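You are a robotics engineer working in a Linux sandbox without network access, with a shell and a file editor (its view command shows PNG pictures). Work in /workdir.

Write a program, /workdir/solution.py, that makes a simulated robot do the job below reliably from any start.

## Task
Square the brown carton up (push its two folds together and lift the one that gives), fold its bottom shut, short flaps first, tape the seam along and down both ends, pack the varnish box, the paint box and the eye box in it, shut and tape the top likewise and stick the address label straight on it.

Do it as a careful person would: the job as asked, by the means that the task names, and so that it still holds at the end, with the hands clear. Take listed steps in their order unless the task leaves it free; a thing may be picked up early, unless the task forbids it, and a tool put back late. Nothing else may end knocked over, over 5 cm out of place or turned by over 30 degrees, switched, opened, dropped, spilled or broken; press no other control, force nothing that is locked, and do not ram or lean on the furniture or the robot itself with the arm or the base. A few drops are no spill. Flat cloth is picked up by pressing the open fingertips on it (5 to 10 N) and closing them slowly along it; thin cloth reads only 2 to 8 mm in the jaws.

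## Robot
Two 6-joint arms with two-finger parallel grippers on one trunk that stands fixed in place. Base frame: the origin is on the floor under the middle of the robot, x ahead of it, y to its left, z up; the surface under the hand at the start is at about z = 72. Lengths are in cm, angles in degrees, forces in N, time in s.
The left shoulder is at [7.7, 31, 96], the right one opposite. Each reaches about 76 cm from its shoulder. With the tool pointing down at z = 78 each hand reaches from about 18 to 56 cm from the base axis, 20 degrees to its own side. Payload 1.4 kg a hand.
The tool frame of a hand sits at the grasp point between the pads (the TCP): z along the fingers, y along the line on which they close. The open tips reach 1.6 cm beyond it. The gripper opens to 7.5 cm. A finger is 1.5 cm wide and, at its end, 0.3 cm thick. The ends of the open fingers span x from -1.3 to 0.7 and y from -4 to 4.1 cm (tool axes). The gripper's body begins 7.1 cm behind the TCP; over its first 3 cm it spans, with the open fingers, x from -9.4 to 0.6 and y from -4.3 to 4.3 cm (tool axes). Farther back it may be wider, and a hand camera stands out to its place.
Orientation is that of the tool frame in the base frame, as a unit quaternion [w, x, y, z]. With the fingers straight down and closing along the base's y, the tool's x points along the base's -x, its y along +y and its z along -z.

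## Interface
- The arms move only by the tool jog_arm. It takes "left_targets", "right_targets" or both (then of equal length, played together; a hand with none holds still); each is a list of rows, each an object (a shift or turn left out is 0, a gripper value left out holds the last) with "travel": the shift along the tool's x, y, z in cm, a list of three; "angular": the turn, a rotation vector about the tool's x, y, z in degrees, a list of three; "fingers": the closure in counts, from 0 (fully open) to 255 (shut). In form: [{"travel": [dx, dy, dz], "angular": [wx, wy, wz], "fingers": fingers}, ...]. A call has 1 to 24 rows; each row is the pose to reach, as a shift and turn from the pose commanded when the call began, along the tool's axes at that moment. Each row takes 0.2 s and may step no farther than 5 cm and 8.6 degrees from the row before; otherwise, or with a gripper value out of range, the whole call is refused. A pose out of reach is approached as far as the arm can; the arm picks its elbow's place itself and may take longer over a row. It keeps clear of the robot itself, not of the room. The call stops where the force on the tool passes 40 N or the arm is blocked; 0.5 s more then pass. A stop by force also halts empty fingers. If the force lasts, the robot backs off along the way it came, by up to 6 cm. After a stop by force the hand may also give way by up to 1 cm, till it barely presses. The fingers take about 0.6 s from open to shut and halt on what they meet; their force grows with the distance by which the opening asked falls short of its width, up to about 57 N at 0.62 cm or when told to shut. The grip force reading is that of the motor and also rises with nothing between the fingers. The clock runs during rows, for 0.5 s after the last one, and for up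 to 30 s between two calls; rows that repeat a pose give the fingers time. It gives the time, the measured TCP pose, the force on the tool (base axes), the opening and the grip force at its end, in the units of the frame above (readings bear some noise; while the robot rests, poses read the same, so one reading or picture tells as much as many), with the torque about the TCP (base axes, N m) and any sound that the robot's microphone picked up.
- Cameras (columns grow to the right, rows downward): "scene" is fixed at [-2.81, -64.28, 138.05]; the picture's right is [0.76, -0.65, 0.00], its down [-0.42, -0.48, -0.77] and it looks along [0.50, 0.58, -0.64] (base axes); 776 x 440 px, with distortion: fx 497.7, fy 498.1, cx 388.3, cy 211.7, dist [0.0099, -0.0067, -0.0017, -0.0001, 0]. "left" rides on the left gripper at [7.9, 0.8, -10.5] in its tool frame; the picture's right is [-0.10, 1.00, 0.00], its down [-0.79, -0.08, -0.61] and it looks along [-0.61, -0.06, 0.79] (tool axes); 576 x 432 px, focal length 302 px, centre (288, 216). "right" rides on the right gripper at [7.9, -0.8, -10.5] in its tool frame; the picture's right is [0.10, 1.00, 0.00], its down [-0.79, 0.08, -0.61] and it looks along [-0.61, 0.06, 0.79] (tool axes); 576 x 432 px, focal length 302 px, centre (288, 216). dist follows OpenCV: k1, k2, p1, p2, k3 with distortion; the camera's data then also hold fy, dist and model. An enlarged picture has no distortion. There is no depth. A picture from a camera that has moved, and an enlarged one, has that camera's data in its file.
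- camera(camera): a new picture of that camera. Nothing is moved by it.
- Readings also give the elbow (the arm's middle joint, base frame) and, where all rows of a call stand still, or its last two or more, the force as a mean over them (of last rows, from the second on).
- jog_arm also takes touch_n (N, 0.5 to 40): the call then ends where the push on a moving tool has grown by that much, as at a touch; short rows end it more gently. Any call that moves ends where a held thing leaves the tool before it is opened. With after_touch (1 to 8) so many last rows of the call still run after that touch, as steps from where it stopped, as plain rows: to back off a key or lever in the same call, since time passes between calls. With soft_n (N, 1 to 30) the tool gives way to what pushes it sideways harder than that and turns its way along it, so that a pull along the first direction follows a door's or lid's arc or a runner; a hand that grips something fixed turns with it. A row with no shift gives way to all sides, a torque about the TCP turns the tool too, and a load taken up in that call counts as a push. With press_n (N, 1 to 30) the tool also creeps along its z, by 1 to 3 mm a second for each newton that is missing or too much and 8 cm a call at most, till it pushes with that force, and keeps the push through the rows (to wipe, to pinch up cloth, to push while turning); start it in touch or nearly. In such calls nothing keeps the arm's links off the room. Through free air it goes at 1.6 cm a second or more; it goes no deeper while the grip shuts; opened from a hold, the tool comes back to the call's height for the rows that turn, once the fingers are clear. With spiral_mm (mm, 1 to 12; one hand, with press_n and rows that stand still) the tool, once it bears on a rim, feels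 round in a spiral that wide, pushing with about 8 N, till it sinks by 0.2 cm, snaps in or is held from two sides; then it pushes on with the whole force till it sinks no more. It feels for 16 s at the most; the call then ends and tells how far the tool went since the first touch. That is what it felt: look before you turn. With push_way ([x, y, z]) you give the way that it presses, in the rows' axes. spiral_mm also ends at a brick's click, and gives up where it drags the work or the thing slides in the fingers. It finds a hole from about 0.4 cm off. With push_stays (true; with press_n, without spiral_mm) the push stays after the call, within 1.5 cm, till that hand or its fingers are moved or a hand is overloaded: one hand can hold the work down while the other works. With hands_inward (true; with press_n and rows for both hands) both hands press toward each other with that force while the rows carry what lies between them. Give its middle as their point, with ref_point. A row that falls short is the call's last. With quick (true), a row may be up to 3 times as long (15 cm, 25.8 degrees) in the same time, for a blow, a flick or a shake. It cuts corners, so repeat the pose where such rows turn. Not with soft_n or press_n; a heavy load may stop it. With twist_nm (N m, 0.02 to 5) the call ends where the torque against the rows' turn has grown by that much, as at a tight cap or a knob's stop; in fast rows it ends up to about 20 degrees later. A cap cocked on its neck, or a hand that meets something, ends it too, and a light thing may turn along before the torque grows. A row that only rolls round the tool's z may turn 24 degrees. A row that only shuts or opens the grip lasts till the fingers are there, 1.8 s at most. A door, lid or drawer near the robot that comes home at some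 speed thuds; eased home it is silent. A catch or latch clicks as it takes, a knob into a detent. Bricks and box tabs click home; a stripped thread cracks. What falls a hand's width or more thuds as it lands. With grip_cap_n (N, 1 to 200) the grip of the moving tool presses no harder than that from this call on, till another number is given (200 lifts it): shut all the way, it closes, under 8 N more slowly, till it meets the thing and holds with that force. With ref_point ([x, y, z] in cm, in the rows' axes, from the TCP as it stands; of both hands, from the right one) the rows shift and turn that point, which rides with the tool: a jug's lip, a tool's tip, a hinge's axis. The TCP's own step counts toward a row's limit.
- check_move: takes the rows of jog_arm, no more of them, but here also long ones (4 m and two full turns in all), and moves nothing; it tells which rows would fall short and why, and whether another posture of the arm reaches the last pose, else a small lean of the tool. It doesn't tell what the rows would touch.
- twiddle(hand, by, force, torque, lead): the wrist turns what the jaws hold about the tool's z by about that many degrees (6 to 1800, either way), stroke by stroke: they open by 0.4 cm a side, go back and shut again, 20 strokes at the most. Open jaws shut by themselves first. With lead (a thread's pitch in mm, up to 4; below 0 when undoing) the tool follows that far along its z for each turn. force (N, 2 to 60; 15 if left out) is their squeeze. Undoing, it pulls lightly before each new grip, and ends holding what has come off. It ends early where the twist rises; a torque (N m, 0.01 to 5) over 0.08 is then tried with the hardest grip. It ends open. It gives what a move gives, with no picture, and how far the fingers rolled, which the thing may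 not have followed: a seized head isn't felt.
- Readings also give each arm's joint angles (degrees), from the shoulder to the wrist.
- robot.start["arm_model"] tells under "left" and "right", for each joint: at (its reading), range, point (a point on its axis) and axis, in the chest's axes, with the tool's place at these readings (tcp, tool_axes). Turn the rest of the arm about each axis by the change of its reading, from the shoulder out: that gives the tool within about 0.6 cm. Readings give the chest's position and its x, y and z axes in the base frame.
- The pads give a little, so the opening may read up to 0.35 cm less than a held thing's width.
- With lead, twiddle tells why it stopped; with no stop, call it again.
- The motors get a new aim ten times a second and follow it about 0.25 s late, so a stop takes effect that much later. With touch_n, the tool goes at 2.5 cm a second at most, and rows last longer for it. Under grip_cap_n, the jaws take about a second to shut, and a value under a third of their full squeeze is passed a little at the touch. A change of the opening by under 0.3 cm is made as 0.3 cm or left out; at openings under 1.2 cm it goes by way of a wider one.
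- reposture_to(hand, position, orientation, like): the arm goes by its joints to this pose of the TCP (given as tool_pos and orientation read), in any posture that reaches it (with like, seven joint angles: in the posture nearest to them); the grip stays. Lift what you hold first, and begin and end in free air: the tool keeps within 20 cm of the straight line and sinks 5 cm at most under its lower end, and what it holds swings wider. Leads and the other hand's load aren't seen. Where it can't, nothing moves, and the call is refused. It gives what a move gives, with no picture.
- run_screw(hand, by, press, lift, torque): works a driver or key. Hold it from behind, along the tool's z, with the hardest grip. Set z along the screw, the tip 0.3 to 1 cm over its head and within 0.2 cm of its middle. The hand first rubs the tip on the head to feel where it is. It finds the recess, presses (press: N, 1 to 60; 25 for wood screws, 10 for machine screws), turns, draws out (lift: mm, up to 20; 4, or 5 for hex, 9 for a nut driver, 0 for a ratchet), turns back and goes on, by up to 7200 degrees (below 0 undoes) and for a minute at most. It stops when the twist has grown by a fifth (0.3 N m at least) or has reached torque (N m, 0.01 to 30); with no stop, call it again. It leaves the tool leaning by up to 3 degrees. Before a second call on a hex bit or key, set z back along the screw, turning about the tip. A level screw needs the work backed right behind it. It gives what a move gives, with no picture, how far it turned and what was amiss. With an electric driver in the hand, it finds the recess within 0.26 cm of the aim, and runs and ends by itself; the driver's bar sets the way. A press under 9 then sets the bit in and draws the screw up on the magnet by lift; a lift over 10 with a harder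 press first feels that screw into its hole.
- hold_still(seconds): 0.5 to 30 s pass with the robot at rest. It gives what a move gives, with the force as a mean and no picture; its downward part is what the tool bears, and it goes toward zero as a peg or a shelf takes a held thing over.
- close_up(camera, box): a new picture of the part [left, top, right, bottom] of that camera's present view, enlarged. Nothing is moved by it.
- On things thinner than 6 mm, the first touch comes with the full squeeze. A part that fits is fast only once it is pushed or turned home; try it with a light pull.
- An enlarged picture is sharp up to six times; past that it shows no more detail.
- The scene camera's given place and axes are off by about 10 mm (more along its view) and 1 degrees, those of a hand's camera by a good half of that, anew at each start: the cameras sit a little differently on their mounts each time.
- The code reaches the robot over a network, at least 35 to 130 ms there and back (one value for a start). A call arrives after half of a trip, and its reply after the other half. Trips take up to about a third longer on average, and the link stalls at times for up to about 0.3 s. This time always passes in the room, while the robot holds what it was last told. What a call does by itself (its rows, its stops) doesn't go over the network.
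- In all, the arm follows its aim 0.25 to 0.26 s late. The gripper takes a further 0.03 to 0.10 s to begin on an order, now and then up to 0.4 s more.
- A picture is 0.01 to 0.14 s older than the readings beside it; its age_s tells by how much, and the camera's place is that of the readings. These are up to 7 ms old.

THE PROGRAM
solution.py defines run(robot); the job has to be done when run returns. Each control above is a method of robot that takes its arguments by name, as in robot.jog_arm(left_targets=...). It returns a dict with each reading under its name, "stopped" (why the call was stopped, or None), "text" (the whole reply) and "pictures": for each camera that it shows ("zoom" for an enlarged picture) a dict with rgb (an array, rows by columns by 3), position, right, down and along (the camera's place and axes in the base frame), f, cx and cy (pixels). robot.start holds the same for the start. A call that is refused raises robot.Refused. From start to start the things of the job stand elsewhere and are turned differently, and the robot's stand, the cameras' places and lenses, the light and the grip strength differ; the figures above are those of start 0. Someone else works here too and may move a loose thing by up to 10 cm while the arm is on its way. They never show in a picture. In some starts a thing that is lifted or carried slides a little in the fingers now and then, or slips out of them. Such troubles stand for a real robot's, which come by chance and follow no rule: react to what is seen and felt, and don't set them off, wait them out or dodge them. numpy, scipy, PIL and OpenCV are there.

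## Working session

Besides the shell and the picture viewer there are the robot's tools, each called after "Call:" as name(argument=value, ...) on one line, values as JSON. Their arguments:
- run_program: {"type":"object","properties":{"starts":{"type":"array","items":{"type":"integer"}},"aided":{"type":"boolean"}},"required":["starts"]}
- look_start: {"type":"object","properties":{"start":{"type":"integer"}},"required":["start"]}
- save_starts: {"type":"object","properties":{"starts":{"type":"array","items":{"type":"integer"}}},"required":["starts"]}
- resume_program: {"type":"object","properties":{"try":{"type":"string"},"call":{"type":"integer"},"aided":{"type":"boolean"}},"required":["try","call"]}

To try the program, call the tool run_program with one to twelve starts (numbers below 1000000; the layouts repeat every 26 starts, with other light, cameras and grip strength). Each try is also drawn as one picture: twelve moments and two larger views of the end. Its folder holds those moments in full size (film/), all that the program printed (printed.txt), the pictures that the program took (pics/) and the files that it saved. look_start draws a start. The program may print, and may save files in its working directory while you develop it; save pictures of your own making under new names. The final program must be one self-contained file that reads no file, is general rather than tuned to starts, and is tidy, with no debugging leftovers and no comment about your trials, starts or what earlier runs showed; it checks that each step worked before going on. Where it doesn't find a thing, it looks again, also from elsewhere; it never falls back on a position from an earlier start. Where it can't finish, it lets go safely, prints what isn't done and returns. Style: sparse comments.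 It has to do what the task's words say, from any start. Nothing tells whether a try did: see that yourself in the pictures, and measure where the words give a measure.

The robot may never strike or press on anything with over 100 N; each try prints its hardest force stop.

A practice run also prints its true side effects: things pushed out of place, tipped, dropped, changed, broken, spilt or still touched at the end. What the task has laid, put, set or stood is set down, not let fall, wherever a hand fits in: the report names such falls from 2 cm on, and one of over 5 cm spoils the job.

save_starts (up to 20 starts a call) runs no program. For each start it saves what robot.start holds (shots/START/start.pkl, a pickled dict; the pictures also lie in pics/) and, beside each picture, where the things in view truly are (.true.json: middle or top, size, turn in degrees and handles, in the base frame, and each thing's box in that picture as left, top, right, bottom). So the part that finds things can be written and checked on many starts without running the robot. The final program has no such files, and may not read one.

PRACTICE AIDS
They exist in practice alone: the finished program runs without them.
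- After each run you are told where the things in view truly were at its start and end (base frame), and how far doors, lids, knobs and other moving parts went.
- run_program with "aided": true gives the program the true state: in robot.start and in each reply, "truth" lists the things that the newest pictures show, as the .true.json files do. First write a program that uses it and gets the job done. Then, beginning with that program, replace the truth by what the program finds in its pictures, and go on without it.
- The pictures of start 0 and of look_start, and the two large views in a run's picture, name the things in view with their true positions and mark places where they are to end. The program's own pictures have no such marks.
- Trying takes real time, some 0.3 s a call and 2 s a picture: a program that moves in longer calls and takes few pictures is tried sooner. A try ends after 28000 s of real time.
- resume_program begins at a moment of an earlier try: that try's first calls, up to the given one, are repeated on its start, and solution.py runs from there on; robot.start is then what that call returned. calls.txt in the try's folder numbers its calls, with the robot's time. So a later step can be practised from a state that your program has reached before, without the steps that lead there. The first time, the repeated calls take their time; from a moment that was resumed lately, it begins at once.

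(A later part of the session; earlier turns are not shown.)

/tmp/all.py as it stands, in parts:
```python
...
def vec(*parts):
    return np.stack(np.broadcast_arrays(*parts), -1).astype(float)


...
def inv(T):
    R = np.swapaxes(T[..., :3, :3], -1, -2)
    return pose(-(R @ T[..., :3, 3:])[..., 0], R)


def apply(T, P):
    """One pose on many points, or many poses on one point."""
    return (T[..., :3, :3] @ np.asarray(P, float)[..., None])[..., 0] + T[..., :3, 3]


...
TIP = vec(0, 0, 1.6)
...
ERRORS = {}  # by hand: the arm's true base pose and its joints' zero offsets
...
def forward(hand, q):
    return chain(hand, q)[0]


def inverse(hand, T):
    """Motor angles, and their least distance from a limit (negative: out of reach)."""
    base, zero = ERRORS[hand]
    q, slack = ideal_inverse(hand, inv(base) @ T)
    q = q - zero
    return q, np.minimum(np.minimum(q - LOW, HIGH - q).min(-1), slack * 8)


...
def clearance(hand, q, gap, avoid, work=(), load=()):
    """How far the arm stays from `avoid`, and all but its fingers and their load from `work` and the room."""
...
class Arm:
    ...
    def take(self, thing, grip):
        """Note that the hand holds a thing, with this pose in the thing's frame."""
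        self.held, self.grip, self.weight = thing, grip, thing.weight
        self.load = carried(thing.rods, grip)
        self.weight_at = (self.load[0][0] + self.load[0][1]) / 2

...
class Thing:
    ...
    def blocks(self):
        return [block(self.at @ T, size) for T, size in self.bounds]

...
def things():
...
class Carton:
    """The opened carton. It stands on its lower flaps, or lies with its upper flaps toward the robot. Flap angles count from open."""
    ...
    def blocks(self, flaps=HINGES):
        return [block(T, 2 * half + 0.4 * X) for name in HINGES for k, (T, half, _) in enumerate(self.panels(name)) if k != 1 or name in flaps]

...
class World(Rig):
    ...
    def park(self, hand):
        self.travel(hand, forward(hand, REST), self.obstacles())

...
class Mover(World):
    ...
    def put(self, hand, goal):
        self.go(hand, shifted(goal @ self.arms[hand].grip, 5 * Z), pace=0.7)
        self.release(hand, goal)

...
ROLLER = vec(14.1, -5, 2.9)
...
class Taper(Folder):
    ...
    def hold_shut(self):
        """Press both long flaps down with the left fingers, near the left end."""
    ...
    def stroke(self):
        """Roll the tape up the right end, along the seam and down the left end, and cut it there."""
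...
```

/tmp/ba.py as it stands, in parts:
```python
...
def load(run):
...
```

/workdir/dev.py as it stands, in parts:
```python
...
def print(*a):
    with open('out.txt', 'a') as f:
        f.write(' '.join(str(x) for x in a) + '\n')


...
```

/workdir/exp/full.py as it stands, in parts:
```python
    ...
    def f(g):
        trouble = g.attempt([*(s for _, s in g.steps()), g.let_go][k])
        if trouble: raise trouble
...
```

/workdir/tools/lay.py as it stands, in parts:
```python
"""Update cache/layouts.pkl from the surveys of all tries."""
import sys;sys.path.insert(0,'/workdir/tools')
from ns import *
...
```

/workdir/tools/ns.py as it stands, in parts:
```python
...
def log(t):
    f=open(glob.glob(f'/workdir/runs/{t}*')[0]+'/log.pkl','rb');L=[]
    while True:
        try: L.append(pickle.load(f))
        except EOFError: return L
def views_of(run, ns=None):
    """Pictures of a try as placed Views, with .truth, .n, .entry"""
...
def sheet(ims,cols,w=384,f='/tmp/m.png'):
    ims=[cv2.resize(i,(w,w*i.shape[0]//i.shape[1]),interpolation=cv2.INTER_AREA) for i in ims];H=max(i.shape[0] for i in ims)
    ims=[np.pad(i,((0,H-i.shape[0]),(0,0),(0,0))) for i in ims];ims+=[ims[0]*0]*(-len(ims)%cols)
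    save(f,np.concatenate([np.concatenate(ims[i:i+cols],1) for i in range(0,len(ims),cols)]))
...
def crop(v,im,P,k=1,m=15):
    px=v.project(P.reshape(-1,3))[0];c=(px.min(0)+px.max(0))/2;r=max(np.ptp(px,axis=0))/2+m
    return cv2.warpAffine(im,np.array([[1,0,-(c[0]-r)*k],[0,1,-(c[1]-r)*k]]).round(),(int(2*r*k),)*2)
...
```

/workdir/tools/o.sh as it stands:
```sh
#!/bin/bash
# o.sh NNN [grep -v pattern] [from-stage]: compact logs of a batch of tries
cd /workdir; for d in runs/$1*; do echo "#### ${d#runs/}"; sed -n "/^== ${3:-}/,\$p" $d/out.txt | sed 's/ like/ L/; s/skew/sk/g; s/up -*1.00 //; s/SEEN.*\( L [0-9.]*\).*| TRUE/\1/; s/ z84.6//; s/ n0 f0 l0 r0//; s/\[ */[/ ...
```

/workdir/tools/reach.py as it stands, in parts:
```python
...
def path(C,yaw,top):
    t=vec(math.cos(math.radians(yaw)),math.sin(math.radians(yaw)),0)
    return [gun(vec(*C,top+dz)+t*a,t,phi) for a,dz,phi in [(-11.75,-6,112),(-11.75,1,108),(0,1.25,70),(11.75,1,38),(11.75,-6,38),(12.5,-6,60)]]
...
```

View /workdir/runs/079_start81/film.png

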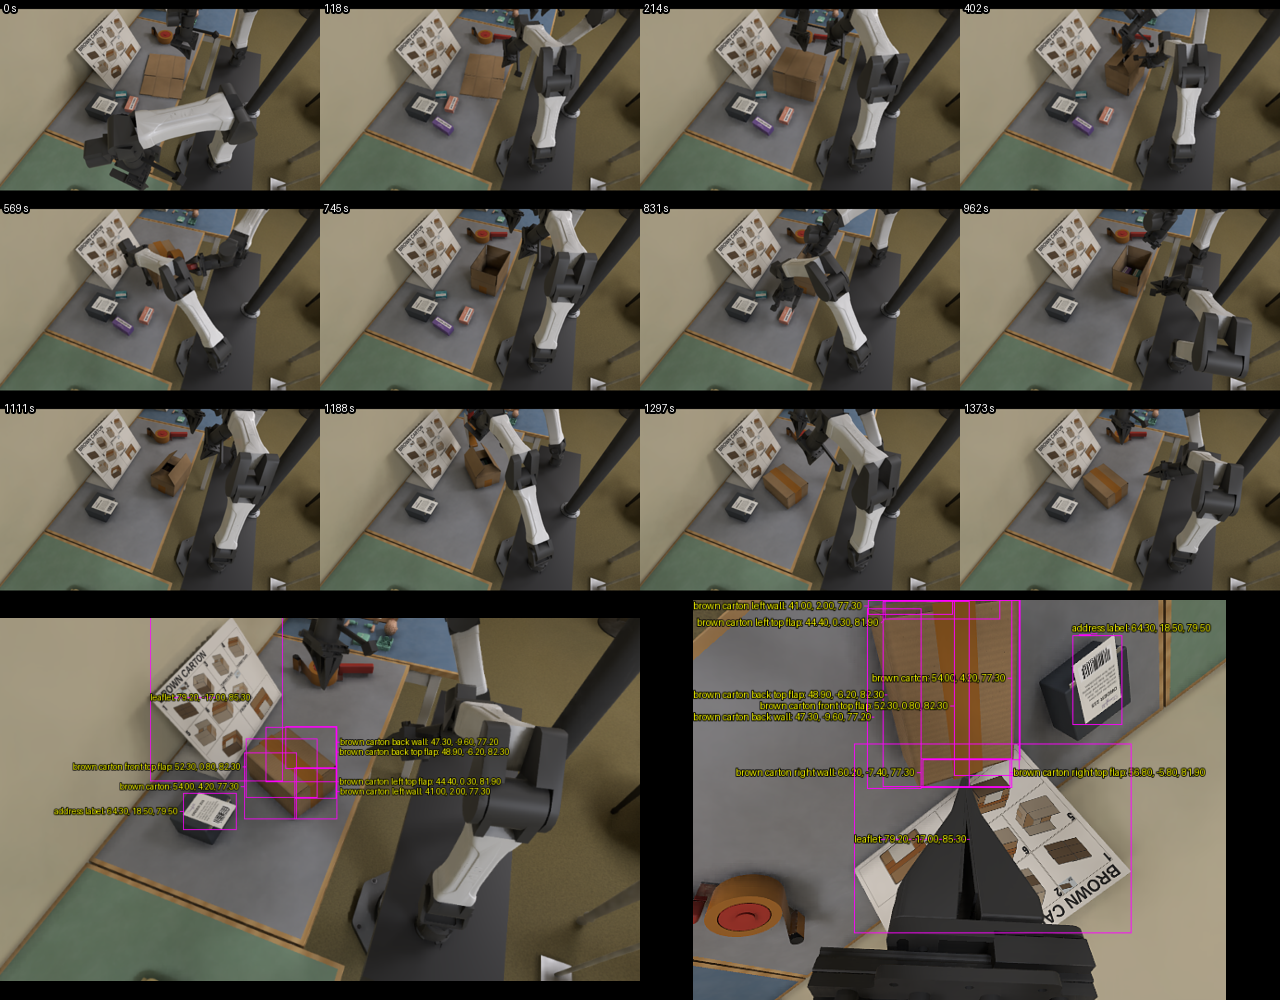

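```bash
cd /workdir && cat tools/ns.py | head -50; sed -n 200,240p dev.py; sed -n 195,359p src/e_fit.py
```

```text
"""from ns import *: the final code's names, for offline use."""
import glob,json,pickle,sys,os,time,types
exec(compile(''.join(open(f).read() for f in sorted(glob.glob('/workdir/src/*.py'))),'/tmp/all.py','exec'))
open('/tmp/all.py','w').write(''.join(open(f).read() for f in sorted(glob.glob('/workdir/src/*.py'))))
np.set_printoptions(precision=2,suppress=True,linewidth=170)
ERRORS.update({h:(pose(),np.zeros(6)) for h in HANDS})
def log(t):
    f=open(glob.glob(f'/workdir/runs/{t}*')[0]+'/log.pkl','rb');L=[]
    while True:
        try: L.append(pickle.load(f))
        except EOFError: return L
def views_of(run, ns=None):
    """Pictures of a try as placed Views, with .truth, .n, .entry"""
    d=glob.glob(f'/workdir/runs/{run}*')[0];V=[]
    fs=sorted((f for f in glob.glob(d+'/pics/*.png') if '/000_' not in f),key=lambda f:int(f.split('/')[-1].split('_')[0]))
    L=[e for e in log(run) if e['pics']]
    for f,e in zip(fs[len(fs)-len(L):],L):
        if ns and e['n'] not in ns: continue
        cam,p=next(iter(e['pics'].items()))
        v=View(e['cam'],{**p,'rgb':cv2.imread(f)[:,:,::-1]},{h:types.SimpleNamespace(**e['arms'][h]) for h in HANDS})
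        v.truth,v.n,v.entry,v.file=e['r'].get('truth'),e['n'],e,f
        if 'greys' in e['plain']:
            ERRORS.update(e['errors']);v.place(e['plain']['mounts']);v.grey=e['plain']['greys'][v.camera]
        V.append(v)
    return V
def save(f,im): cv2.imwrite(f,np.ascontiguousarray(im[:,:,::-1]))
def sheet(ims,cols,w=384,f='/tmp/m.png'):
    ims=[cv2.resize(i,(w,w*i.shape[0]//i.shape[1]),interpolation=cv2.INTER_AREA) for i in ims];H=max(i.shape[0] for i in ims)
    ims=[np.pad(i,((0,H-i.shape[0]),(0,0),(0,0))) for i in ims];ims+=[ims[0]*0]*(-len(ims)%cols)
    save(f,np.concatenate([np.concatenate(ims[i:i+cols],1) for i in range(0,len(ims),cols)]))
def cal(s):
    V,mounts,E,P=pickle.load(open(f'/workdir/cache/cal{s}.pkl','rb'));ERRORS.update(E)
    return V,mounts,P,{t['name']:t for v in V for t in v.truth or []}
def outline(v,parts,im=None,col=(0,255,0),k=1):
    im=cv2.resize(v.rgb,None,fx=k,fy=k,interpolation=cv2.INTER_CUBIC) if im is None else im
    for faces,_ in parts:
        px,d=v.project(faces[0])
        if (d>1).all(): cv2.polylines(im,list((((px+.5)*k-.5)*16).round().astype(np.int32)),True,col,1,cv2.LINE_AA,4)
    return im
def crop(v,im,P,k=1,m=15):
    px=v.project(P.reshape(-1,3))[0];c=(px.min(0)+px.max(0))/2;r=max(np.ptp(px,axis=0))/2+m
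    return cv2.warpAffine(im,np.array([[1,0,-(c[0]-r)*k],[0,1,-(c[1]-r)*k]]).round(),(int(2*r*k),)*2)
def truth_frames(T):
    o={}
    c=T['brown carton inside'];o['flat carton']=flat(*c['top'][:2],c['yaw']+90)@pose(vec(4.5,0,0))
    for n,k,d in(('leaflet','leaflet',90),('label feeder','address label',90),('tape gun','red tape gun',0),*[(b,b,0) for b in('varnish box','paint box','eye box')]):
        if k in T: o[n]=flat(*T[k]['centre'][:2],T[k]['yaw']+d)@pose(vec(2.6*(n=='label feeder'),0,0))
    return o
def survey_views(run):
    """The survey's views, placed with the try's final calibration, and the first logged state after it."""
        G['truth'] = {t['name'].replace('brown carton ', ''): t for t in robot.start.get('truth') or []}
        first = 0
        if STATE:
            st = pickle.loads(bytes.fromhex(STATE))
            restore(g, st)
            first = [n for n, _ in stages].index(st['stage'])
        try:
            for name, step in stages[first:]:
                print('==', name, 'call', G['n'], 't', G['clock'])
                note(g, stage=name)
                step(g)
            print('== end call', G['n'], 't', G['clock'])
            note(g, stage='end')
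        except Exception as e:
            print('HALT' if isinstance(e, Halt) else 'CRASH', repr(e), [(f.name, f.lineno) for f in traceback.extract_tb(e.__traceback__) if f.name not in ('<lambda>', 'f')][1:])
    return run
        part, (x, y, height), radius = self.sign
        frames = lambda P: flat(P[:, 0], P[:, 1], P[:, 2], TABLE + P[:, 3]) @ pose(vec(-x, -y, 0))
        least = 0.2
        for spot in locate(views, self.colours[part], height, radius, others) if spot is None else [spot]:
            shown = showing(views, spot, 7)
            if shown and self.match(shown, frames, (*spot[:2], self.yaws[0], 0), (radius / 2, radius / 2, self.yaws[1] / 2, lift), least):
                least = self.quality[1]
        return least > 0.2

    def find_any_way_up(self, views, others, lift):
        """Like find, but a box that has fallen may also lie on its edge."""
        if self.name not in BOXES or self.taken_from is None:
            return self.find(views, others, lift)
        found = [b for b in (make_box(self.name), make_box(self.name, True)) if b.find(views, others)]
        if found:
            vars(self).update(vars(max(found, key=lambda b: np.prod(b.quality))), taken_from=self.taken_from)
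        return bool(found)

    def track(self, views):
        """Look for it near where it was."""
        last = self.at
        return self.match(views, lambda P: last @ flat(*P.T, 0), (0, 0, 0), (1.5, 1.5, 8), 0.25)


BOXES = {'varnish box': ('purple', 10.5, 4.3, 4.3), 'paint box': ('salmon rust', 9, 5, 3.2), 'eye box': ('teal', 6.2, 4, 2.8)}


def make_box(name, on_edge=False):
    colour, length, width, height = BOXES[name]
    if on_edge:
        width, height = height, width
    low, high = vec(-length / 2, -width / 2, 0), vec(length / 2, width / 2, height)
    rods = [(vec(1.5 - length / 2, 0, height / 2), vec(length / 2 - 1.5, 0, height / 2), width / 2 + 0.3)]
    return Thing(name, low, high, [(cuboid(low, high), colour, 'white wall grey floor')], (0, (0, 0, height * 0.7), 2), (0, 90),
                 width=width, opening=width + 2.4, grip_height=max(2.6, height - 1.1), squeeze=10, weight=0.5, rods=rods)


GUN_RODS = [(vec(3.4, 0.8, 2.9), vec(1.6, 0.4, 2.9), 2.9), (vec(-14.5, -1.7, 2.9), vec(-2.5, -1.7, 2.9), 1.9), (vec(8, -2.5, 2.9), vec(13, -4.5, 2.9), 2.6),
            *((vec(3.4 + 3 * cos(a), 0.8 + 3 * sin(a), 2.9), vec(3.4 + 3 * cos(a + 120), 0.8 + 3 * sin(a + 120), 2.9), 2.9) for a in (0, 120, 240))]


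def things():
    slope = pose(vec(-9.65, 0, 0), rot(Y, 26.8))
    found = [Thing('flat carton', (-12.55, -18.1, 0), (12.55, 18.1, 1.2), [(cuboid((-12.55, -18.1, 0), (12.55, 18.1, 1.05)), 'card')], (0, (0, 0, 1), 8), (0, 50)),
             Thing('leaflet', (-9.65, -21, 0), (9.65, 21, 26.5), [(apply(slope, cuboid((0, -21, 0), (0, 21, 29.7))[:1]), 'white', 'card wall orange shade')],
                   (0, (-3, 0, 13), 8), (0, 30), [(slope @ pose(vec(3, 0, 13)), (9, 43, 34))]),
             Thing('label feeder', (-8.3, -6, 0), (5.9, 6, 7.5), [(cuboid((-8.3, -3.8, 7.5), (3.1, 3.8, 7.5))[5:], 'white', 'grey dark'),
                                                                 (cuboid((-5, -6, 0), (5.9, 6, 7.3)), 'dark', 'white')], (1, (0, 0, 3), 4), (0, 50)),
             Thing('tape gun', (-15.35, -6.25, 0), (15.35, 6.25, 5.8), [(cuboid((-15.35, -2.8, 1), (-2.5, -0.65, 4.7)), 'red'), (tape_roll(), 'orange', 'red shade')],
                   (1, (3.4, 0.8, 3), 4), (0, 180), [bound((-15.35, -3, 0), (-2, -0.5, 4.8)), bound((-2, -4.7, 0), (8.9, 6.25, 5.8)), bound((8, -6.25, 0), (15.35, -1, 5.8))],
                   width=2.16, opening=5.5, squeeze=200, weight=5.4, rods=GUN_RODS),
             *map(make_box, BOXES)]
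    return {t.name: t for t in found}


def table_edges(views):
    """The x of the table's front edge and the y of its left one, by their wooden trim."""
    xs, ys = np.arange(10, 62, 0.5), np.arange(-60, 56, 0.5)
    points = vec(*np.meshgrid(xs, ys, indexing='ij'), TABLE)
    wood, seen = np.zeros((2, len(xs), len(ys)))
    for v in views:
        tone, ok = v.sample(tones(v.rgb) - v.grey, points)
        wood, seen = wood + ok * np.clip((tone[..., 0] - tone[..., 1]) / 0.6, 0, 1), seen + ok
    wood = wood / np.maximum(seen, 1)
    front = (wood[:-3] - wood[3:])[:66, ys < 25].mean(1).argmax()
    left = (wood[:, 3:] - wood[:, :-3])[front + 6:front + 40, ys[3:] > 20].mean(0).argmax()
    return xs[front] - 0.5, 21 + left / 2


def levelling(places):
    """The motion that brings the plane through the things' feet to the table's height."""
    middle = places.mean(0)
    A = np.concatenate([vec(1, *(places - middle)[:, :2].T), np.diag([0, 12, 12])])
    rise, by_x, by_y = np.linalg.lstsq(A, np.r_[places[:, 2] - TABLE, 0, 0, 0], rcond=None)[0]
    return pose(middle) @ motion(vec(0, 0, -rise, *np.degrees([-by_y, by_x, 0]))) @ pose(-middle)


# Each wall's upper crease: its place from the middle of the tube, the way inward, and half its length.
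HINGES = dict(near=(-7.7, 0, 5.1, 0, 10.5), far=(7.7, 0, 5.1, 180, 10.5), left=(0, 10.7, 4.7, -90, 7.5), right=(0, -10.7, 4.7, 90, 7.5))
FLAP = 7.5
MOST_FOLDED = dict(near=60, far=60, left=100, right=100)  # as they rest without tape
LANE = np.concatenate([vec(0, -10.9, np.arange(-4, -0.9)), vec(0, np.arange(-9.5, 10), 0.2), vec(0, 10.9, np.arange(-1, -4.1, -1))])
TAPED = 0.2


@dataclass(frozen=True)
class Carton:
    """The opened carton. It stands on its lower flaps, or lies with its upper flaps toward the robot. Flap angles count from open."""
    x: float
    y: float
    yaw: float
    skew: float = 0.0
    near: float = 0.0
    far: float = 0.0
    left: float = 0.0
    right: float = 0.0
    lower: float = 0.0
    lying: bool = False

    @property
    def at(self):
        return flat(self.x, self.y, self.yaw)

    @property
    def middle(self):
        if self.lying:
            return self.at @ pose(vec(0, 0, 0.35 + 7.5 * cos(self.skew)), rot(Y, -90))
        return self.at @ pose(vec(0, 0, 5.3 if self.lower else 12.6))

    @property
    def closed(self):
        return replace(self, **dict.fromkeys(HINGES, 90))

    @property
    def rim(self):
        return self.middle @ pose(5.1 * Z)

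    @property
    def outline(self):
        return np.concatenate([apply(T, corners(-half, half)) for name in HINGES for T, half, _ in self.panels(name)])

    def hinge(self, name):
        """A frame on a flap's crease, with x inward and z along the open flap."""
        x, y, z, inward, _ = HINGES[name]
        return self.middle @ flat(x * cos(self.skew), y + x * sin(self.skew), inward + self.skew * (x == 0), z)

    def panels(self, name):
        """A wall and its two flaps, each as the frame of its middle, its half sizes and its rank in the drawing order."""
        H, (_, _, z, _, half) = self.hinge(name), HINGES[name]
        rank = 1 + (name not in HANDS)
        return [(H @ pose(-z * Z), vec(0, half + 0.3, z), 3),
                (H @ spin(Y, getattr(self, name)) @ pose(FLAP / 2 * Z), vec(0, half - 0.4, FLAP / 2), rank),
                (H @ pose(-2 * z * Z) @ spin(Y, -self.lower) @ pose(-FLAP / 2 * Z), vec(0, half - 0.4, FLAP / 2), rank)]

    def blocks(self, flaps=HINGES):
        return [block(T, 2 * half + 0.4 * X) for name in HINGES for k, (T, half, _) in enumerate(self.panels(name)) if k != 1 or name in flaps]

    def flap_blocks(self, but):
        return [block(T, 2 * half + 0.4 * X) for T, half, _ in (self.panels(name)[1] for name in HINGES if name != but)]

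    def fitted(self, views, spreads):
        """The carton with these of its numbers fitted to the views, its mean likeness there and its area in view."""
        quad = np.array([(0, -1, -1), (0, -1, 1), (0, 1, 1), (0, 1, -1)])
        varied = lambda values: replace(self, **{n: np.minimum(v, MOST_FOLDED.get(n, np.inf)) for n, v in zip(spreads, values)})

        def model(P):
            panels = [p for name in HINGES for p in varied(P.T).panels(name)]
            return [(np.stack([apply(T[:, None], quad * half - 0.15 * X) for T, half, _ in panels], 1), np.array([rank + k / 99 for k, (_, _, rank) in enumerate(panels)]))]

        P, area, like = fit(views, model, [('card shade', 'orange white purple teal')], [getattr(self, n) for n in spreads], list(spreads.values()), (0.7, 0.35, 0.18),
                            scan=[k for k, n in enumerate(spreads) if n in HINGES])
        return varied(P), like, area

    def tape_shown(self, views):
        """For each spot of the tape's lane, by how much it is more orange than the card beside it; zero if unseen."""
        normals = np.where(LANE[:, 2:] > 0, Z, np.sign(LANE) * Y) @ self.rim[:3, :3].T
        points = apply(self.rim, LANE[:, None, None] + vec(np.array([(-1.6, -1, 1, 1.6), (-4.2, -3.4, 3.4, 4.2)]), 0, 0))
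        contrast, seen = np.zeros((2, len(LANE)))
        for view in views:
            tone, ok = view.sample(cv2.GaussianBlur(tones(view.rgb) - view.grey, (0, 0), 1), points)
            worth = ok.all((1, 2)) * np.maximum((unit(view.pose[:3, 3] - points[:, 0, 0]) * normals).sum(1) - 0.15, 0) ** 2
            warmth = tone[..., 0] - tone[..., 1]
            on, beside = np.median(warmth, 2).T
            contrast, seen = contrast + worth * (on - beside) * (likeness(tone[:, 0], 'orange', 'card shade').mean(1) > 0), seen + worth
        return contrast / np.maximum(seen, 1e-6)
```

```bash
cd /workdir && cat > tools/sim.py <<'EOF'
"""from sim import *: g = state(RUN, n) gives a Job restored at a logged call, whose hands go exactly to their aims. g.trace lists (call, rows by hand)."""
import os;os.environ['OMP_NUM_THREADS']=os.environ['OPENBLAS_NUM_THREADS']='1'
import sys;sys.path.insert(0,'/workdir/tools')
from ns import *
class Sim(Job):
    def call(self,name,**a):
        for arm in self.arms.values(): arm.angles=arm.q
        return dict(stopped=None,text='')
    def follow(self,paths,gaps=None,**k):
        import traceback
        qs={h:np.array([self.arms[h].q]+[inverse(h,T)[0] for T,_ in p]) for h,p in paths.items()}
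        self.trace.append(([f.name for f in traceback.extract_stack()][1:-1],qs,self.carton,{h:(a.q,a.gap,a.load) for h,a in self.arms.items()}))
        for h,x in (gaps or {}).items(): self.arms[h].gap=max(x,self.arms[h].held.width if self.arms[h].held else 0)
        return super().follow(paths,gaps,**k)
def state(run,n):
    st=[e for e in log(run) if e['n']<=n][-1]
    g=Sim(types.SimpleNamespace(start=pickle.load(open('/workdir/shots/0/start.pkl','rb')),Refused=Exception));g.trace=[]
    ERRORS.update(st['errors']);vars(g).update(st['plain'])
    for h,a in st['arms'].items(): vars(g.arms[h]).update(a,held=g.things.get(a['held']))
    for k,at in st['things'].items(): g.things[k].at=at;vars(g.things[k]).update(st['extra'][k])
    g.carton=st['carton'] and Carton(**st['carton']);g.overhead=vec(*json.load(open(glob.glob(glob.glob(f'/workdir/runs/{run}*')[0]+'/pics/000_scene.json')[0]))['position'])
    return g
G=dict(mem={});sys.modules['ns'].G=G
EOF
cat > /tmp/a.py <<'EOF'
import sys;sys.path.insert(0,'/workdir/tools')
from sim import *
g=state('079_start81',651)
g.left.point=TIP
arm=g.right;arm.take(g.gun,inv(g.gun.at)@arm.at if g.gun.at is not None else arm.grip);arm.point=apply(inv(arm.grip),ROLLER);g.gun.at=None
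g.hold_shut();g.stroke();g.trace=g.trace[-2:];g.park('left');g.put('right',g.gun.taken_from)
print(g.carton)
for names,qs,c,arms in g.trace:
    for h,q in qs.items():
        print(names,h)
        if 'travel' in names:
            for x,cl in zip(q,clearance(h,q,arms[h][1],c.blocks(),load=arms[h][2])): print('  ',x.round(0),apply(inv(c.rim),apply(forward(h,x),TIP)).round(1),cl.round(1))
EOF
python3 /tmp/a.py
```

```text
Carton(x=np.float64(46.30955717362705), y=np.float64(-18.998979778697965), yaw=np.float64(41.40513479273011), skew=0.0, near=90, far=90, left=90, right=90, lower=90, lying=False)
['stroke', 'roll', 'line'] right
['stroke', 'line'] left
['park', 'travel'] left
   [31. 61. 56. 23. 33. -5.] [5.6 4.2 3.8] 3.1
   [28. 57. 59. 25. 35. -5.] [9.  5.2 5.4] 4.9
   [25. 52. 61. 27. 38. -5.] [12.3  6.6  7. ] 5.4
   [22. 48. 64. 29. 41. -5.] [15.4  8.3  8.5] 5.4
   [18. 44. 66. 32. 43. -4.] [18.3 10.4 10. ] 5.4
   [15. 40. 69. 34. 46. -4.] [21.  12.7 11.3] 5.4
   [12. 36. 71. 36. 49. -4.] [23.4 15.2 12.6] 5.4
   [ 9. 32. 74. 38. 52. -4.] [25.6 18.  13.8] 5.4
   [ 6. 28. 77. 41. 54. -3.] [27.4 21.  14.9] 5.4
   [ 3. 24. 79. 43. 57. -3.] [28.9 24.2 16. ] 5.4
   [-0. 20. 82. 45. 60. -3.] [30.1 27.4 16.9] 5.4
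   [-4. 16. 84. 47. 63. -3.] [30.9 30.8 17.7] 5.4
   [-7. 12. 87. 50. 65. -2.] [31.4 34.1 18.4] 5.4
   [-10.   8.  89.  52.  68.  -2.] [31.6 37.5 19.1] 5.4
   [-13.   4.  92.  54.  71.  -2.] [31.4 40.9 19.6] 5.4
   [-16.  -1.  95.  56.  74.  -2.] [30.9 44.2 20. ] 5.4
   [-19.  -5.  97.  59.  76.  -1.] [30.2 47.3 20.3] 5.4
   [-22.  -9. 100.  61.  79.  -1.] [29.1 50.4 20.5] 5.4
   [-26. -13. 102.  63.  82.  -1.] [27.8 53.3 20.7] 5.4
   [-29. -17. 105.  65.  85.  -1.] [26.2 56.  20.7] 5.4
   [-32. -21. 107.  68.  87.  -0.] [24.4 58.6 20.6] 5.4
   [-35. -25. 110.  70.  90.  -0.] [22.5 60.9 20.4] 5.4
['put', 'go', 'travel'] right
   [ 62. -15. 125.   6. 120. -18.] [ 1.9 23.  22.8] 5.1
   [ 59. -14. 123.   7. 118. -15.] [ 2.8 21.9 23. ] 5.1
   [ 56. -12. 121.   8. 116. -12.] [ 3.7 20.8 23.2] 5.2
   [ 53. -11. 119.   8. 114.  -9.] [ 4.6 19.5 23.4] 5.3
   [ 50.  -9. 117.   9. 112.  -6.] [ 5.5 18.2 23.5] 5.3
   [ 47.  -8. 114.  10. 110.  -3.] [ 6.3 16.9 23.7] 5.4
   [ 44.  -6. 112.  11. 109.   1.] [ 7.  15.4 24. ] 5.4
   [ 41.  -5. 110.  12. 107.   4.] [ 7.7 13.9 24.2] 5.3
   [ 38.  -3. 108.  12. 105.   7.] [ 8.3 12.3 24.4] 5.3
   [ 35.  -2. 106.  13. 103.  10.] [ 8.9 10.6 24.6] 5.3
   [ 32.  -0. 104.  14. 101.  13.] [ 9.3  8.9 24.9] 5.4
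   [ 29.   1. 101.  15.  99.  16.] [ 9.7  7.1 25.1] 5.4
   [26.  3. 99. 15. 97. 20.] [10.   5.2 25.4] 5.4
   [23.  5. 97. 16. 95. 23.] [10.2  3.3 25.7] 5.4
   [20.  6. 95. 17. 94. 26.] [10.3  1.3 26. ] 5.4
   [17.  8. 93. 18. 92. 29.] [10.3 -0.7 26.2] 5.4
   [14.  9. 91. 19. 90. 32.] [10.2 -2.7 26.5] 5.4
   [11. 11. 88. 19. 88. 35.] [ 9.9 -4.8 26.8] 5.4
   [ 8. 12. 86. 20. 86. 39.] [ 9.6 -6.9 27.1] 5.4
   [ 5. 14. 84. 21. 84. 42.] [ 9.1 -9.1 27.5] 5.4
   [ 3. 15. 82. 22. 82. 45.] [  8.5 -11.2  27.8] 5.4
   [-0. 17. 80. 22. 81. 48.] [  7.7 -13.4  28.1] 5.4
   [-3. 18. 78. 23. 79. 51.] [  6.9 -15.5  28.4] 5.4
   [-6. 20. 76. 24. 77. 54.] [  5.9 -17.7  28.7] 5.4
   [-9. 21. 73. 25. 75. 58.] [  4.7 -19.8  29. ] 5.4
   [-12.  23.  71.  26.  73.  61.] [  3.4 -21.9  29.4] 5.4
   [-15.  24.  69.  26.  71.  64.] [  2.  -24.   29.7] 5.4
   [-18.  26.  67.  27.  69.  67.] [  0.5 -26.   30. ] 5.4
   [-21.  27.  65.  28.  67.  70.] [ -1.2 -28.   30.3] 5.4
   [-24.  29.  63.  29.  66.  73.] [ -3.1 -29.9  30.6] 5.4
   [-27.  30.  60.  29.  64.  77.] [ -5.  -31.7  30.9] 5.4
   [-30.  32.  58.  30.  62.  80.] [ -7.1 -33.4  31.2] 5.4
   [-32.  35.  61.  31.  63.  84.] [ -8.7 -34.9  26.5] 5.4
   [-34.  37.  63.  32.  63.  88.] [-10.5 -35.8  21.8] 5.4
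   [-35.  40.  66.  33.  64.  92.] [-12.4 -36.4  17.2] 5.4
   [-37.  42.  69.  34.  65.  97.] [-14.5 -36.5  12.6] 5.4
   [-39.  45.  71.  34.  66. 101.] [-16.6 -36.1   8.1] 5.4
   [-40.  48.  74.  35.  67. 105.] [-18.8 -35.3   3.8] 5.4
   [-42.  50.  77.  36.  67. 109.] [-21.  -34.   -0.4] 5.4
   [-44.  53.  79.  37.  68. 113.] [-23.1 -32.3  -4.4] 5.4
['put', 'release', 'line'] right
['put', 'release', 'line'] right
['put', 'release', 'line'] right
['put', 'release', 'line'] right
```

```bash
cd /workdir && tools/o.sh 079_start96 roll square | sed -n '1,62p'; tools/o.sh 079_start95 roll seal2 | sed -n '1,22p'
```

```text
#### 079_start96
== square call 52 t 96.7
57 seen flat carton True [2145.7 0.9] err -0.5 0.0 yaw 0.9
57 > pick left varnish box
60 seen varnish box True [104.6 0.71] err 0.0 0.1 yaw 0.1
65 > release left [32.5 22. ]
69 > pick left paint box
72 seen paint box True [105.27 0.71] err -0.1 0.1 yaw 0.1
77 > release left [54.5 14. ]
86 seen flat carton True [2098.31 0.91] err -0.3 -0.1 yaw 1.6
86 > pick left paint box
89 seen paint box True [89.84 0.79] err -0.2 -0.2 yaw 0.4
94 > release left [58.5 18. ]
98 > pick left varnish box
101 seen varnish box True [126.87 0.75] err -0.1 -0.3 yaw 0.6
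106 > release left [36.5 40. ]
115 seen flat carton True [2140.98 0.91] err -0.5 0.0 yaw 0.9
115 > slide flat carton [41.5 -15.5] {'right': array([[0., -11., 1.],
 [-4., -11., 1.]]), 'left': array([[0., 11., 1.],
 [-4., 11., 1.]])}
128 seen flat carton True [2339.18 0.93] err -0.2 -0.0 yaw 0.8
128 > open_flat 20
133 seen flat carton True [1362.88 0.92] err -0.1 0.1 yaw 0.4
160 L 0.97 (42.0 -10.8 z79.8) yaw -3.8 sk -10.5 up 0.00 
== stand call 160 t 272.3
160 > carry (39.5 -15.0) yaw 0.0 sk 0.0 0.7
166 L 0.96 (42.0 -10.8 z79.8) yaw -3.8 sk -10.5 up 0.00 
179 L 0.93 (39.5 -14.9) yaw -1.5 sk 2.7 
179 L 0.63 (39.5 -14.9) yaw -1.5 sk 2.7 
== seal1 call 179 t 312.4
184 L 0.93 (39.5 -14.9) yaw -1.5 sk 2.7 
184 > fold right right 110
205 L 0.92 (39.2 -15.2) yaw 1.8 sk -2.7 Br=53
205 > fold left left 110
228 L 0.91 (39.2 -15.2) yaw 1.7 sk -2.8 Bl=57 Br=53
228 > trap_short_flaps
 flank 61 [-9.63 3.36 6.87] [-0. -0.64 -0.77] [4.26 0.39]
255 L 0.92 (40.3 -15.1) yaw -1.7 sk -2.5 Bf=39 Bl=88 Br=83
255 > fold right far 90
277 L 0.88 (40.1 -15.2) yaw -3.7 sk -0.5 Bb=41 Bf=31 Bl=86 Br=86
277 > trap_short_flaps
 flank 60 [-9.63 5.12 6.85] [-0.26 -0.46 -0.85] [3.19 1.4 ]
312 L 0.89 (42.3 -13.7) yaw -8.7 sk -0.7 Bb=52 Bf=40 Bl=87 Br=88
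312 L 0.89 (42.3 -13.7) yaw -8.7 sk -0.7 Bb=52 Bf=40 Bl=87 Br=88
312 > carry (39.5 -15.0) yaw 0.0 sk -1.5 n42 f53 l86 r85
318 L 0.89 (42.3 -13.7) yaw -8.7 sk -0.7 Bb=52 Bf=40 Bl=87 Br=88
330 L 0.87 (39.7 -15.0) yaw 0.2 sk -0.6 Bb=51 Bf=40 Bl=87 Br=88
 tape place 42.0 -19.0 43.0
330 > carry (42.0 -19.0) yaw 43.0 sk -0.4 n41 f53 l90 r87
336 L 0.88 (39.7 -15.0) yaw 0.2 sk -0.6 Bb=51 Bf=40 Bl=87 Br=88
348 L 0.92 (42.0 -18.9) yaw 43.2 sk -0.6 Bb=51 Bf=40 Bl=87 Br=88
348 > pick right tape gun
351 seen tape gun True [130.22 0.7 ] err 0.6 0.1 yaw 1.1
356 > release right [47.5 -54. ]
361 > pick right tape gun
365 seen tape gun True [61.78 0.57] err 0.3 -0.2 yaw -0.1
374 seen tape gun True [218.58 0.57] err 1.0 -2.5 yaw 4.6
374 L 0.97 (42.0 -18.9) yaw 43.2 sk -0.6 Bb=51 Bf=40 Bl=87 Br=88
418 > release right [47.5 -54.2]
427 L 0.72 (42.0 -18.9) yaw 43.2 sk -0.4 Bb=90 Bf=90 Bl=90 Br=90
427 > carry (39.5 -15.0) yaw 0.0 sk 0.2 n90 f90 l90 r90
433 L 0.77 (42.0 -18.9) yaw 43.2 sk -0.4 Bb=90 Bf=90 Bl=90 Br=90
#### 079_start95
== seal2 call 525 t 982.7
530 L 0.79 (38.3 -16.2 z77.2) yaw 1.2 sk -0.4 Bb=90 Bl=90 Br=90
530 > fold right right 110
549 L 0.75 (38.3 -16.2 z77.2) yaw 1.2 sk -0.4 Bb=90 Bl=90 Br=90 Tr=53
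549 > fold left left 110
572 L 0.80 (38.3 -16.2 z77.2) yaw 1.2 sk -0.4 Bb=90 Bl=90 Br=90 Tl=55 Tr=53
572 > trap_short_flaps
 flank 63 [-9.67 5. 6.96] [-0. -0.83 -0.56] [4.54 0.81]
597 L 0.84 (38.3 -16.2 z77.2) yaw 1.2 sk -0.4 Bf=90 Br=90 Tb=40 Tl=86 Tr=86
597 > fold right far 90
 score 62 ['left'] ['fold', 'plan_backing'] 66 [-1.6 -1.6]
STOP 600 row 8 (row 8: the arm would meet the other arm; short by 0.6 cm and 1.0 degrees) ['fold', 'bring', 'travel', 'travel']
TROUBLE 600 the left hand was stopped on its way ['shut', 'fold', 'bring', 'travel', 'travel']
STOP 601 row 1 (row 1: the arm would meet the other arm; short by 0.3 cm and 1.0 degrees) ['recover', 'let_go', 'withdraw', 'line']
612 L 0.85 (38.3 -16.2 z77.2) yaw 1.2 sk -0.4 Bf=90 Br=90 Tb=40 Tl=86 Tr=86
617 L 0.85 (38.3 -16.2 z77.2) yaw 1.2 sk -0.4 Bf=90 Br=90 Tb=40 Tl=86 Tr=86
617 > fold right far 90
 score 62 ['left'] ['fold', 'plan_backing'] 67 [-0.8 -1.7]
STOP 620 row 10 (row 10: the arm would meet the other arm; short by 1.4 cm and 4.0 degrees) ['fold', 'bring', 'travel', 'travel']
TROUBLE 620 the left hand was stopped on its way ['shut', 'fold', 'bring', 'travel', 'travel']
631 L 0.85 (38.3 -16.2 z77.2) yaw 1.2 sk -0.4 Bf=90 Br=90 Tb=40 Tl=86 Tr=86
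```

```bash
cd /workdir && cat src/k_label.py; for s in 79 80 85 89 91 96; do ls runs/079_start$s/pics | tail -4 | tr '\n' ' '; echo; done; cat > /tmp/a.py <<'EOF'
import sys;sys.path.insert(0,'/workdir/tools')
from ns import *
ims=[]
for s in (79,80,85,89,91,96):
    f=sorted(glob.glob(f'/workdir/runs/079_start{s}/film/*'))[-1]
    L=log(f'079_start{s}');c=Carton(**L[-1]['carton'])
    v=[v for v in views_of(f'079_start{s}',[e['n'] for e in L if e['cam']=='scene'][-1:])][0]
    im=cv2.imread(f)[:,:,::-1];print(im.shape,v.rgb.shape)
    im=cv2.resize(im,v.rgb.shape[1::-1])
    ims.append(cv2.resize(crop(v,im,c.outline,m=3),(420,420),interpolation=cv2.INTER_CUBIC))
sheet(ims,3,420)
EOF
python3 /tmp/a.py
```

```text
# --------------------------------------------------------------- labelling

LENGTH, WIDTH = 11.4, 7.6
LAYING_DIP = 25
LAYING = np.array([(0, 0, 10), (2.2, 0, 7), (2.2, 0, 5.8), (0.9, 0, 3.8), (0.2, 0, 2), (0, 0, 0.7)])  # lets the free end stay where it lands
LEAVING = np.array([(0, 0, 1.1), (-3.5, 0, 1.3), (-5, 0, 5)])


def pinch(dip, roll):
    """A grip on the label's end in the label's frame, with one finger above the other, dipping by an angle."""
    return tip_at(vec(1.9 - LENGTH / 2, 0, 0), rot(Y, dip - 90) @ DOWN @ rot(Z, roll))


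def label_faces(frames, sag):
    """The label's thirds, the second and the last of which hang down more and more."""
    T, faces = frames @ pose(-LENGTH / 2 * X), []
    for bend in (1, 0.5, 0):
        faces.append(apply(T[:, None], cuboid((0, -WIDTH / 2, 0), (LENGTH / 3, WIDTH / 2, 0))[5]))
        T = T @ pose(LENGTH / 3 * X, rot(Y, bend * sag))
    return [(np.stack(faces, 1), 1 + np.arange(3) / 99)]


def label_place(carton, roll):
    """The cost and the label's frame for the half of the top where it is laid more easily with this roll."""
    places = carton.rim @ flat(vec(-3.3, 3.3), 0, -90, 0.05)
    cost = strain('left', places[:, None] @ shifted(pinch(LAYING_DIP, roll), np.concatenate([LAYING, LEAVING])))[1] + (0, 0.5)
    return cost.min(), places[cost.argmin()]


class Labeller(Packer):
    pinched = None  # the roll of the left hand while it holds the label
    label_at = None

    def see_label(self, frame, sag, spread):
        """The label's frame near this one, or None, and the views from above that it is sought in."""
        self.travel('right', self.gaze('right', frame[:3, 3], self.obstacles() + self.other('right'), 65, 28, heading(frame[:3, 0])), self.obstacles(), 7.5)
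        self.left.load = []
        frames, views = lambda P: frame @ flat(P[:, 0], P[:, 1], P[:, 2], 0), [self.picture(c) for c in ('right', 'scene')]
        P, area, like = fit(views, lambda P: label_faces(frames(P), P[:, 3]), [('white', 'grey dark')], (0, 0, 0, sag), spread)
        print('  label', P, area, like)
        return frames(P[None])[0] if area > 40 and like > 0.3 else None, views

    def plan_peeling(self, carton):
        """With the carton standing so: a score, the left hand's poses in the feeder's frame, and its roll."""
        dip, roll = grid(np.arange(0, 46, 5), (90, 270))
        grips = pose(vec(-2.6, 0, 7.6)) @ pinch(dip, roll)
        paths = np.stack([grips @ pose(-5 * Z), grips, shifted(grips, vec(-2, 0, 2)), shifted(grips, vec(-4, 0, 9))], 1)
        cost = (dip / 12) ** 2 + [3 * label_place(carton, r)[0] for r in roll]
        i, score = best_path(dict(left=self.feeder.at @ paths), cost, 3, [], self.clutter() + carton.blocks(), margin=1.5)
        return score, paths[i], roll[i]

    def peel_label(self):
        """Pinch the label's free end and draw it off the feeder. The carton is set aside first where that helps."""
        out, y, yaw = grid(np.arange(5.0), np.arange(-24.0, -17), (10.0, 15, 20))
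        aside = self.station(self.fold_place['x'] + out, y, yaw, (out / 2) ** 2 + ((y + 21) / 3) ** 2 + ((yaw - 15) / 5) ** 2, 16, {})
        for _ in range(4):
            if self.plan_peeling(replace(self.carton, **aside))[0] + 4 < self.plan_peeling(self.carton)[0]:
                self.move_to(aside)
            _, path, roll = self.plan_peeling(self.carton)
            self.left.point = TIP
            self.go('left', self.feeder.at @ path[0], 3)
            if self.still_there('left', self.feeder):
                break
        before, on, pulled, lifted = self.feeder.at @ path
        self.line({'left': before})
        self.line({'left': on}, step=1, rest=1)
        self.grip('left', 0, 6, grip_cap_n=15)
        self.pinched = roll
        self.line({'left': pulled}, step=0.7)
        self.line({'left': lifted}, step=1)

    def wiper(self, goal, spots, avoid):
        """The right hand's pose as a function of its fingertips' place over the label."""
        Rs = leanings(np.arange(8, 41, 8), 20, 30)
        paths = np.stack([goal @ tip_at(vec(*p), Rs, END) for p in spots], 1)
        cost = (Rs[:, 0, 0] * 3) ** 2 + 4 * norm(Rs[:, :, 2] - unit(vec(-0.4, 0, -1)))
        R = Rs[self.choose('right', paths, cost, 0, self.clutter() + avoid, self.carton.blocks(), 1.5)]
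        self.right.point = END
        return lambda *p: goal @ tip_at(vec(*p), R, END)

    def lay_label(self):
        """Lay the label on the carton from its free end on, and press that down before the left hand lets go. Gives its frame."""
        arm, roll = self.left, self.pinched
        goal = label_place(self.carton, roll)[1]
        arm.load = carried([(vec(0, y, 0), vec(4, y, -3), 2) for y in (-2, 2)], pinch(0, roll))
        self.go('left', goal @ shifted(pinch(LAYING_DIP, roll), LAYING[0]), pace=0.6)
        seen, views = self.see_label(arm.at @ inv(pinch(0, roll)), 14, (0.6, 0.6, 4, 6))
        if seen is None:
            self.pinched = None
            raise Halt('the label is not in the fingers')
        self.glance(views)
        down = pinch(LAYING_DIP, roll) @ inv(pinch(0, roll)) @ inv(seen) @ arm.at
        over = lambda *d: {'left': goal @ shifted(down, vec(*d))}
        wiper = self.wiper(goal, ((4.5, 0, 5), (4.5, 0, 0), (0, 0, 0)), swept('left', [goal @ down], 1.5))
        for d in LAYING:
            self.line(over(*d), step=0.7)
        self.pinched = None
        self.travel('right', wiper(4.5, 0, 5), self.obstacles(), 0)
        for x in (4.5, 2.2, 0):
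            self.line({'right': wiper(x, 0, 1.5)}, step=1)
            self.line({'right': wiper(x, 0, 0)}, {'right': -6 * Z}, step=1, rest=2)
        self.line(over(*LEAVING[0]), gaps={'left': 1.4}, rest=3)
        self.line(over(*LEAVING[1]), step=0.6)
        self.line({**over(*LEAVING[2]), 'right': wiper(1, 0, 5)}, step=1)
        return goal

    def rub(self, label):
        """Rub the label down all over, while the left hand keeps the carton from sliding."""
        spot = self.carton.rim @ flat(-1.2 * apply(inv(self.carton.rim), label[:3, 3])[0], 8.5, -90, 0)
        Rs = rot(Y, np.repeat((30, 45), 2) - 90) @ DOWN @ rot(Z, (90, 270) * 2)
        paths = np.stack([spot @ tip_at(z * Z, Rs) for z in (5, 0.2)], 1)
        above, on = paths[self.choose('left', paths, joint_steps(self.left.q, inverse('left', paths[:, 0])[0]) / 9, 0, self.clutter())]
        path = vec((4.6, -4.6, -4.6, 4.6, 4.6, -4.6), np.repeat((2.4, 0, -2.4), 2), 0)
        wiper = self.wiper(label, [path[0] + 5 * Z, *path], swept('left', [on]))
        self.bring(dict(left=above, right=wiper(*path[0] + 5 * Z)), dict(left=0, right=0))
        self.line(dict(left=on, right=wiper(*path[0])), dict(left=-10 * Z, right=-6 * Z), step=1, rest=1)
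        for a, b in zip(path, path[1:]):
            push = {'right': 2 * label[:3, :3] @ unit(b - a) - 6 * Z}
            self.line({'right': wiper(*a)}, push)
            self.line({'right': wiper(*b)}, push, step=1, rest=1)
            print('   rub', b, apply(inv(label), self.right.tip))
        self.line(dict(left=on, right=wiper(*path[-1])))
        self.line(dict(left=above, right=wiper(*path[-1] + 5 * Z)), step=1.5)

    def label(self):
        if self.label_at is None:
            if self.pinched is None:
                self.peel_label()
            self.label_at = self.lay_label()
        seen = self.see_label(self.label_at, 0, (1, 1, 4, 0))[0]
        if seen is None:
            raise Halt('the label is not to be seen on the carton')
        self.rub(seen)
        if abs(wrap(heading(seen[:3, 0]) - self.carton.yaw - 90, 180)) > 6:
            print('The label is not quite straight.')
825_right.json 825_right.png 826_scene.json 826_scene.png 
821_right.json 821_right.png 822_scene.json 822_scene.png 
876_right.json 876_right.png 877_scene.json 877_scene.png 
995_right.json 995_right.png 996_scene.json 996_scene.png 
828_right.json 828_right.png 829_scene.json 829_scene.png 
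919_right.json 919_right.png 920_scene.json 920_scene.png 
(400, 640, 3) (440, 776, 3)
(400, 640, 3) (440, 776, 3)
(400, 640, 3) (440, 776, 3)
(400, 640, 3) (440, 776, 3)
(400, 640, 3) (440, 776, 3)
(400, 640, 3) (440, 776, 3)
```

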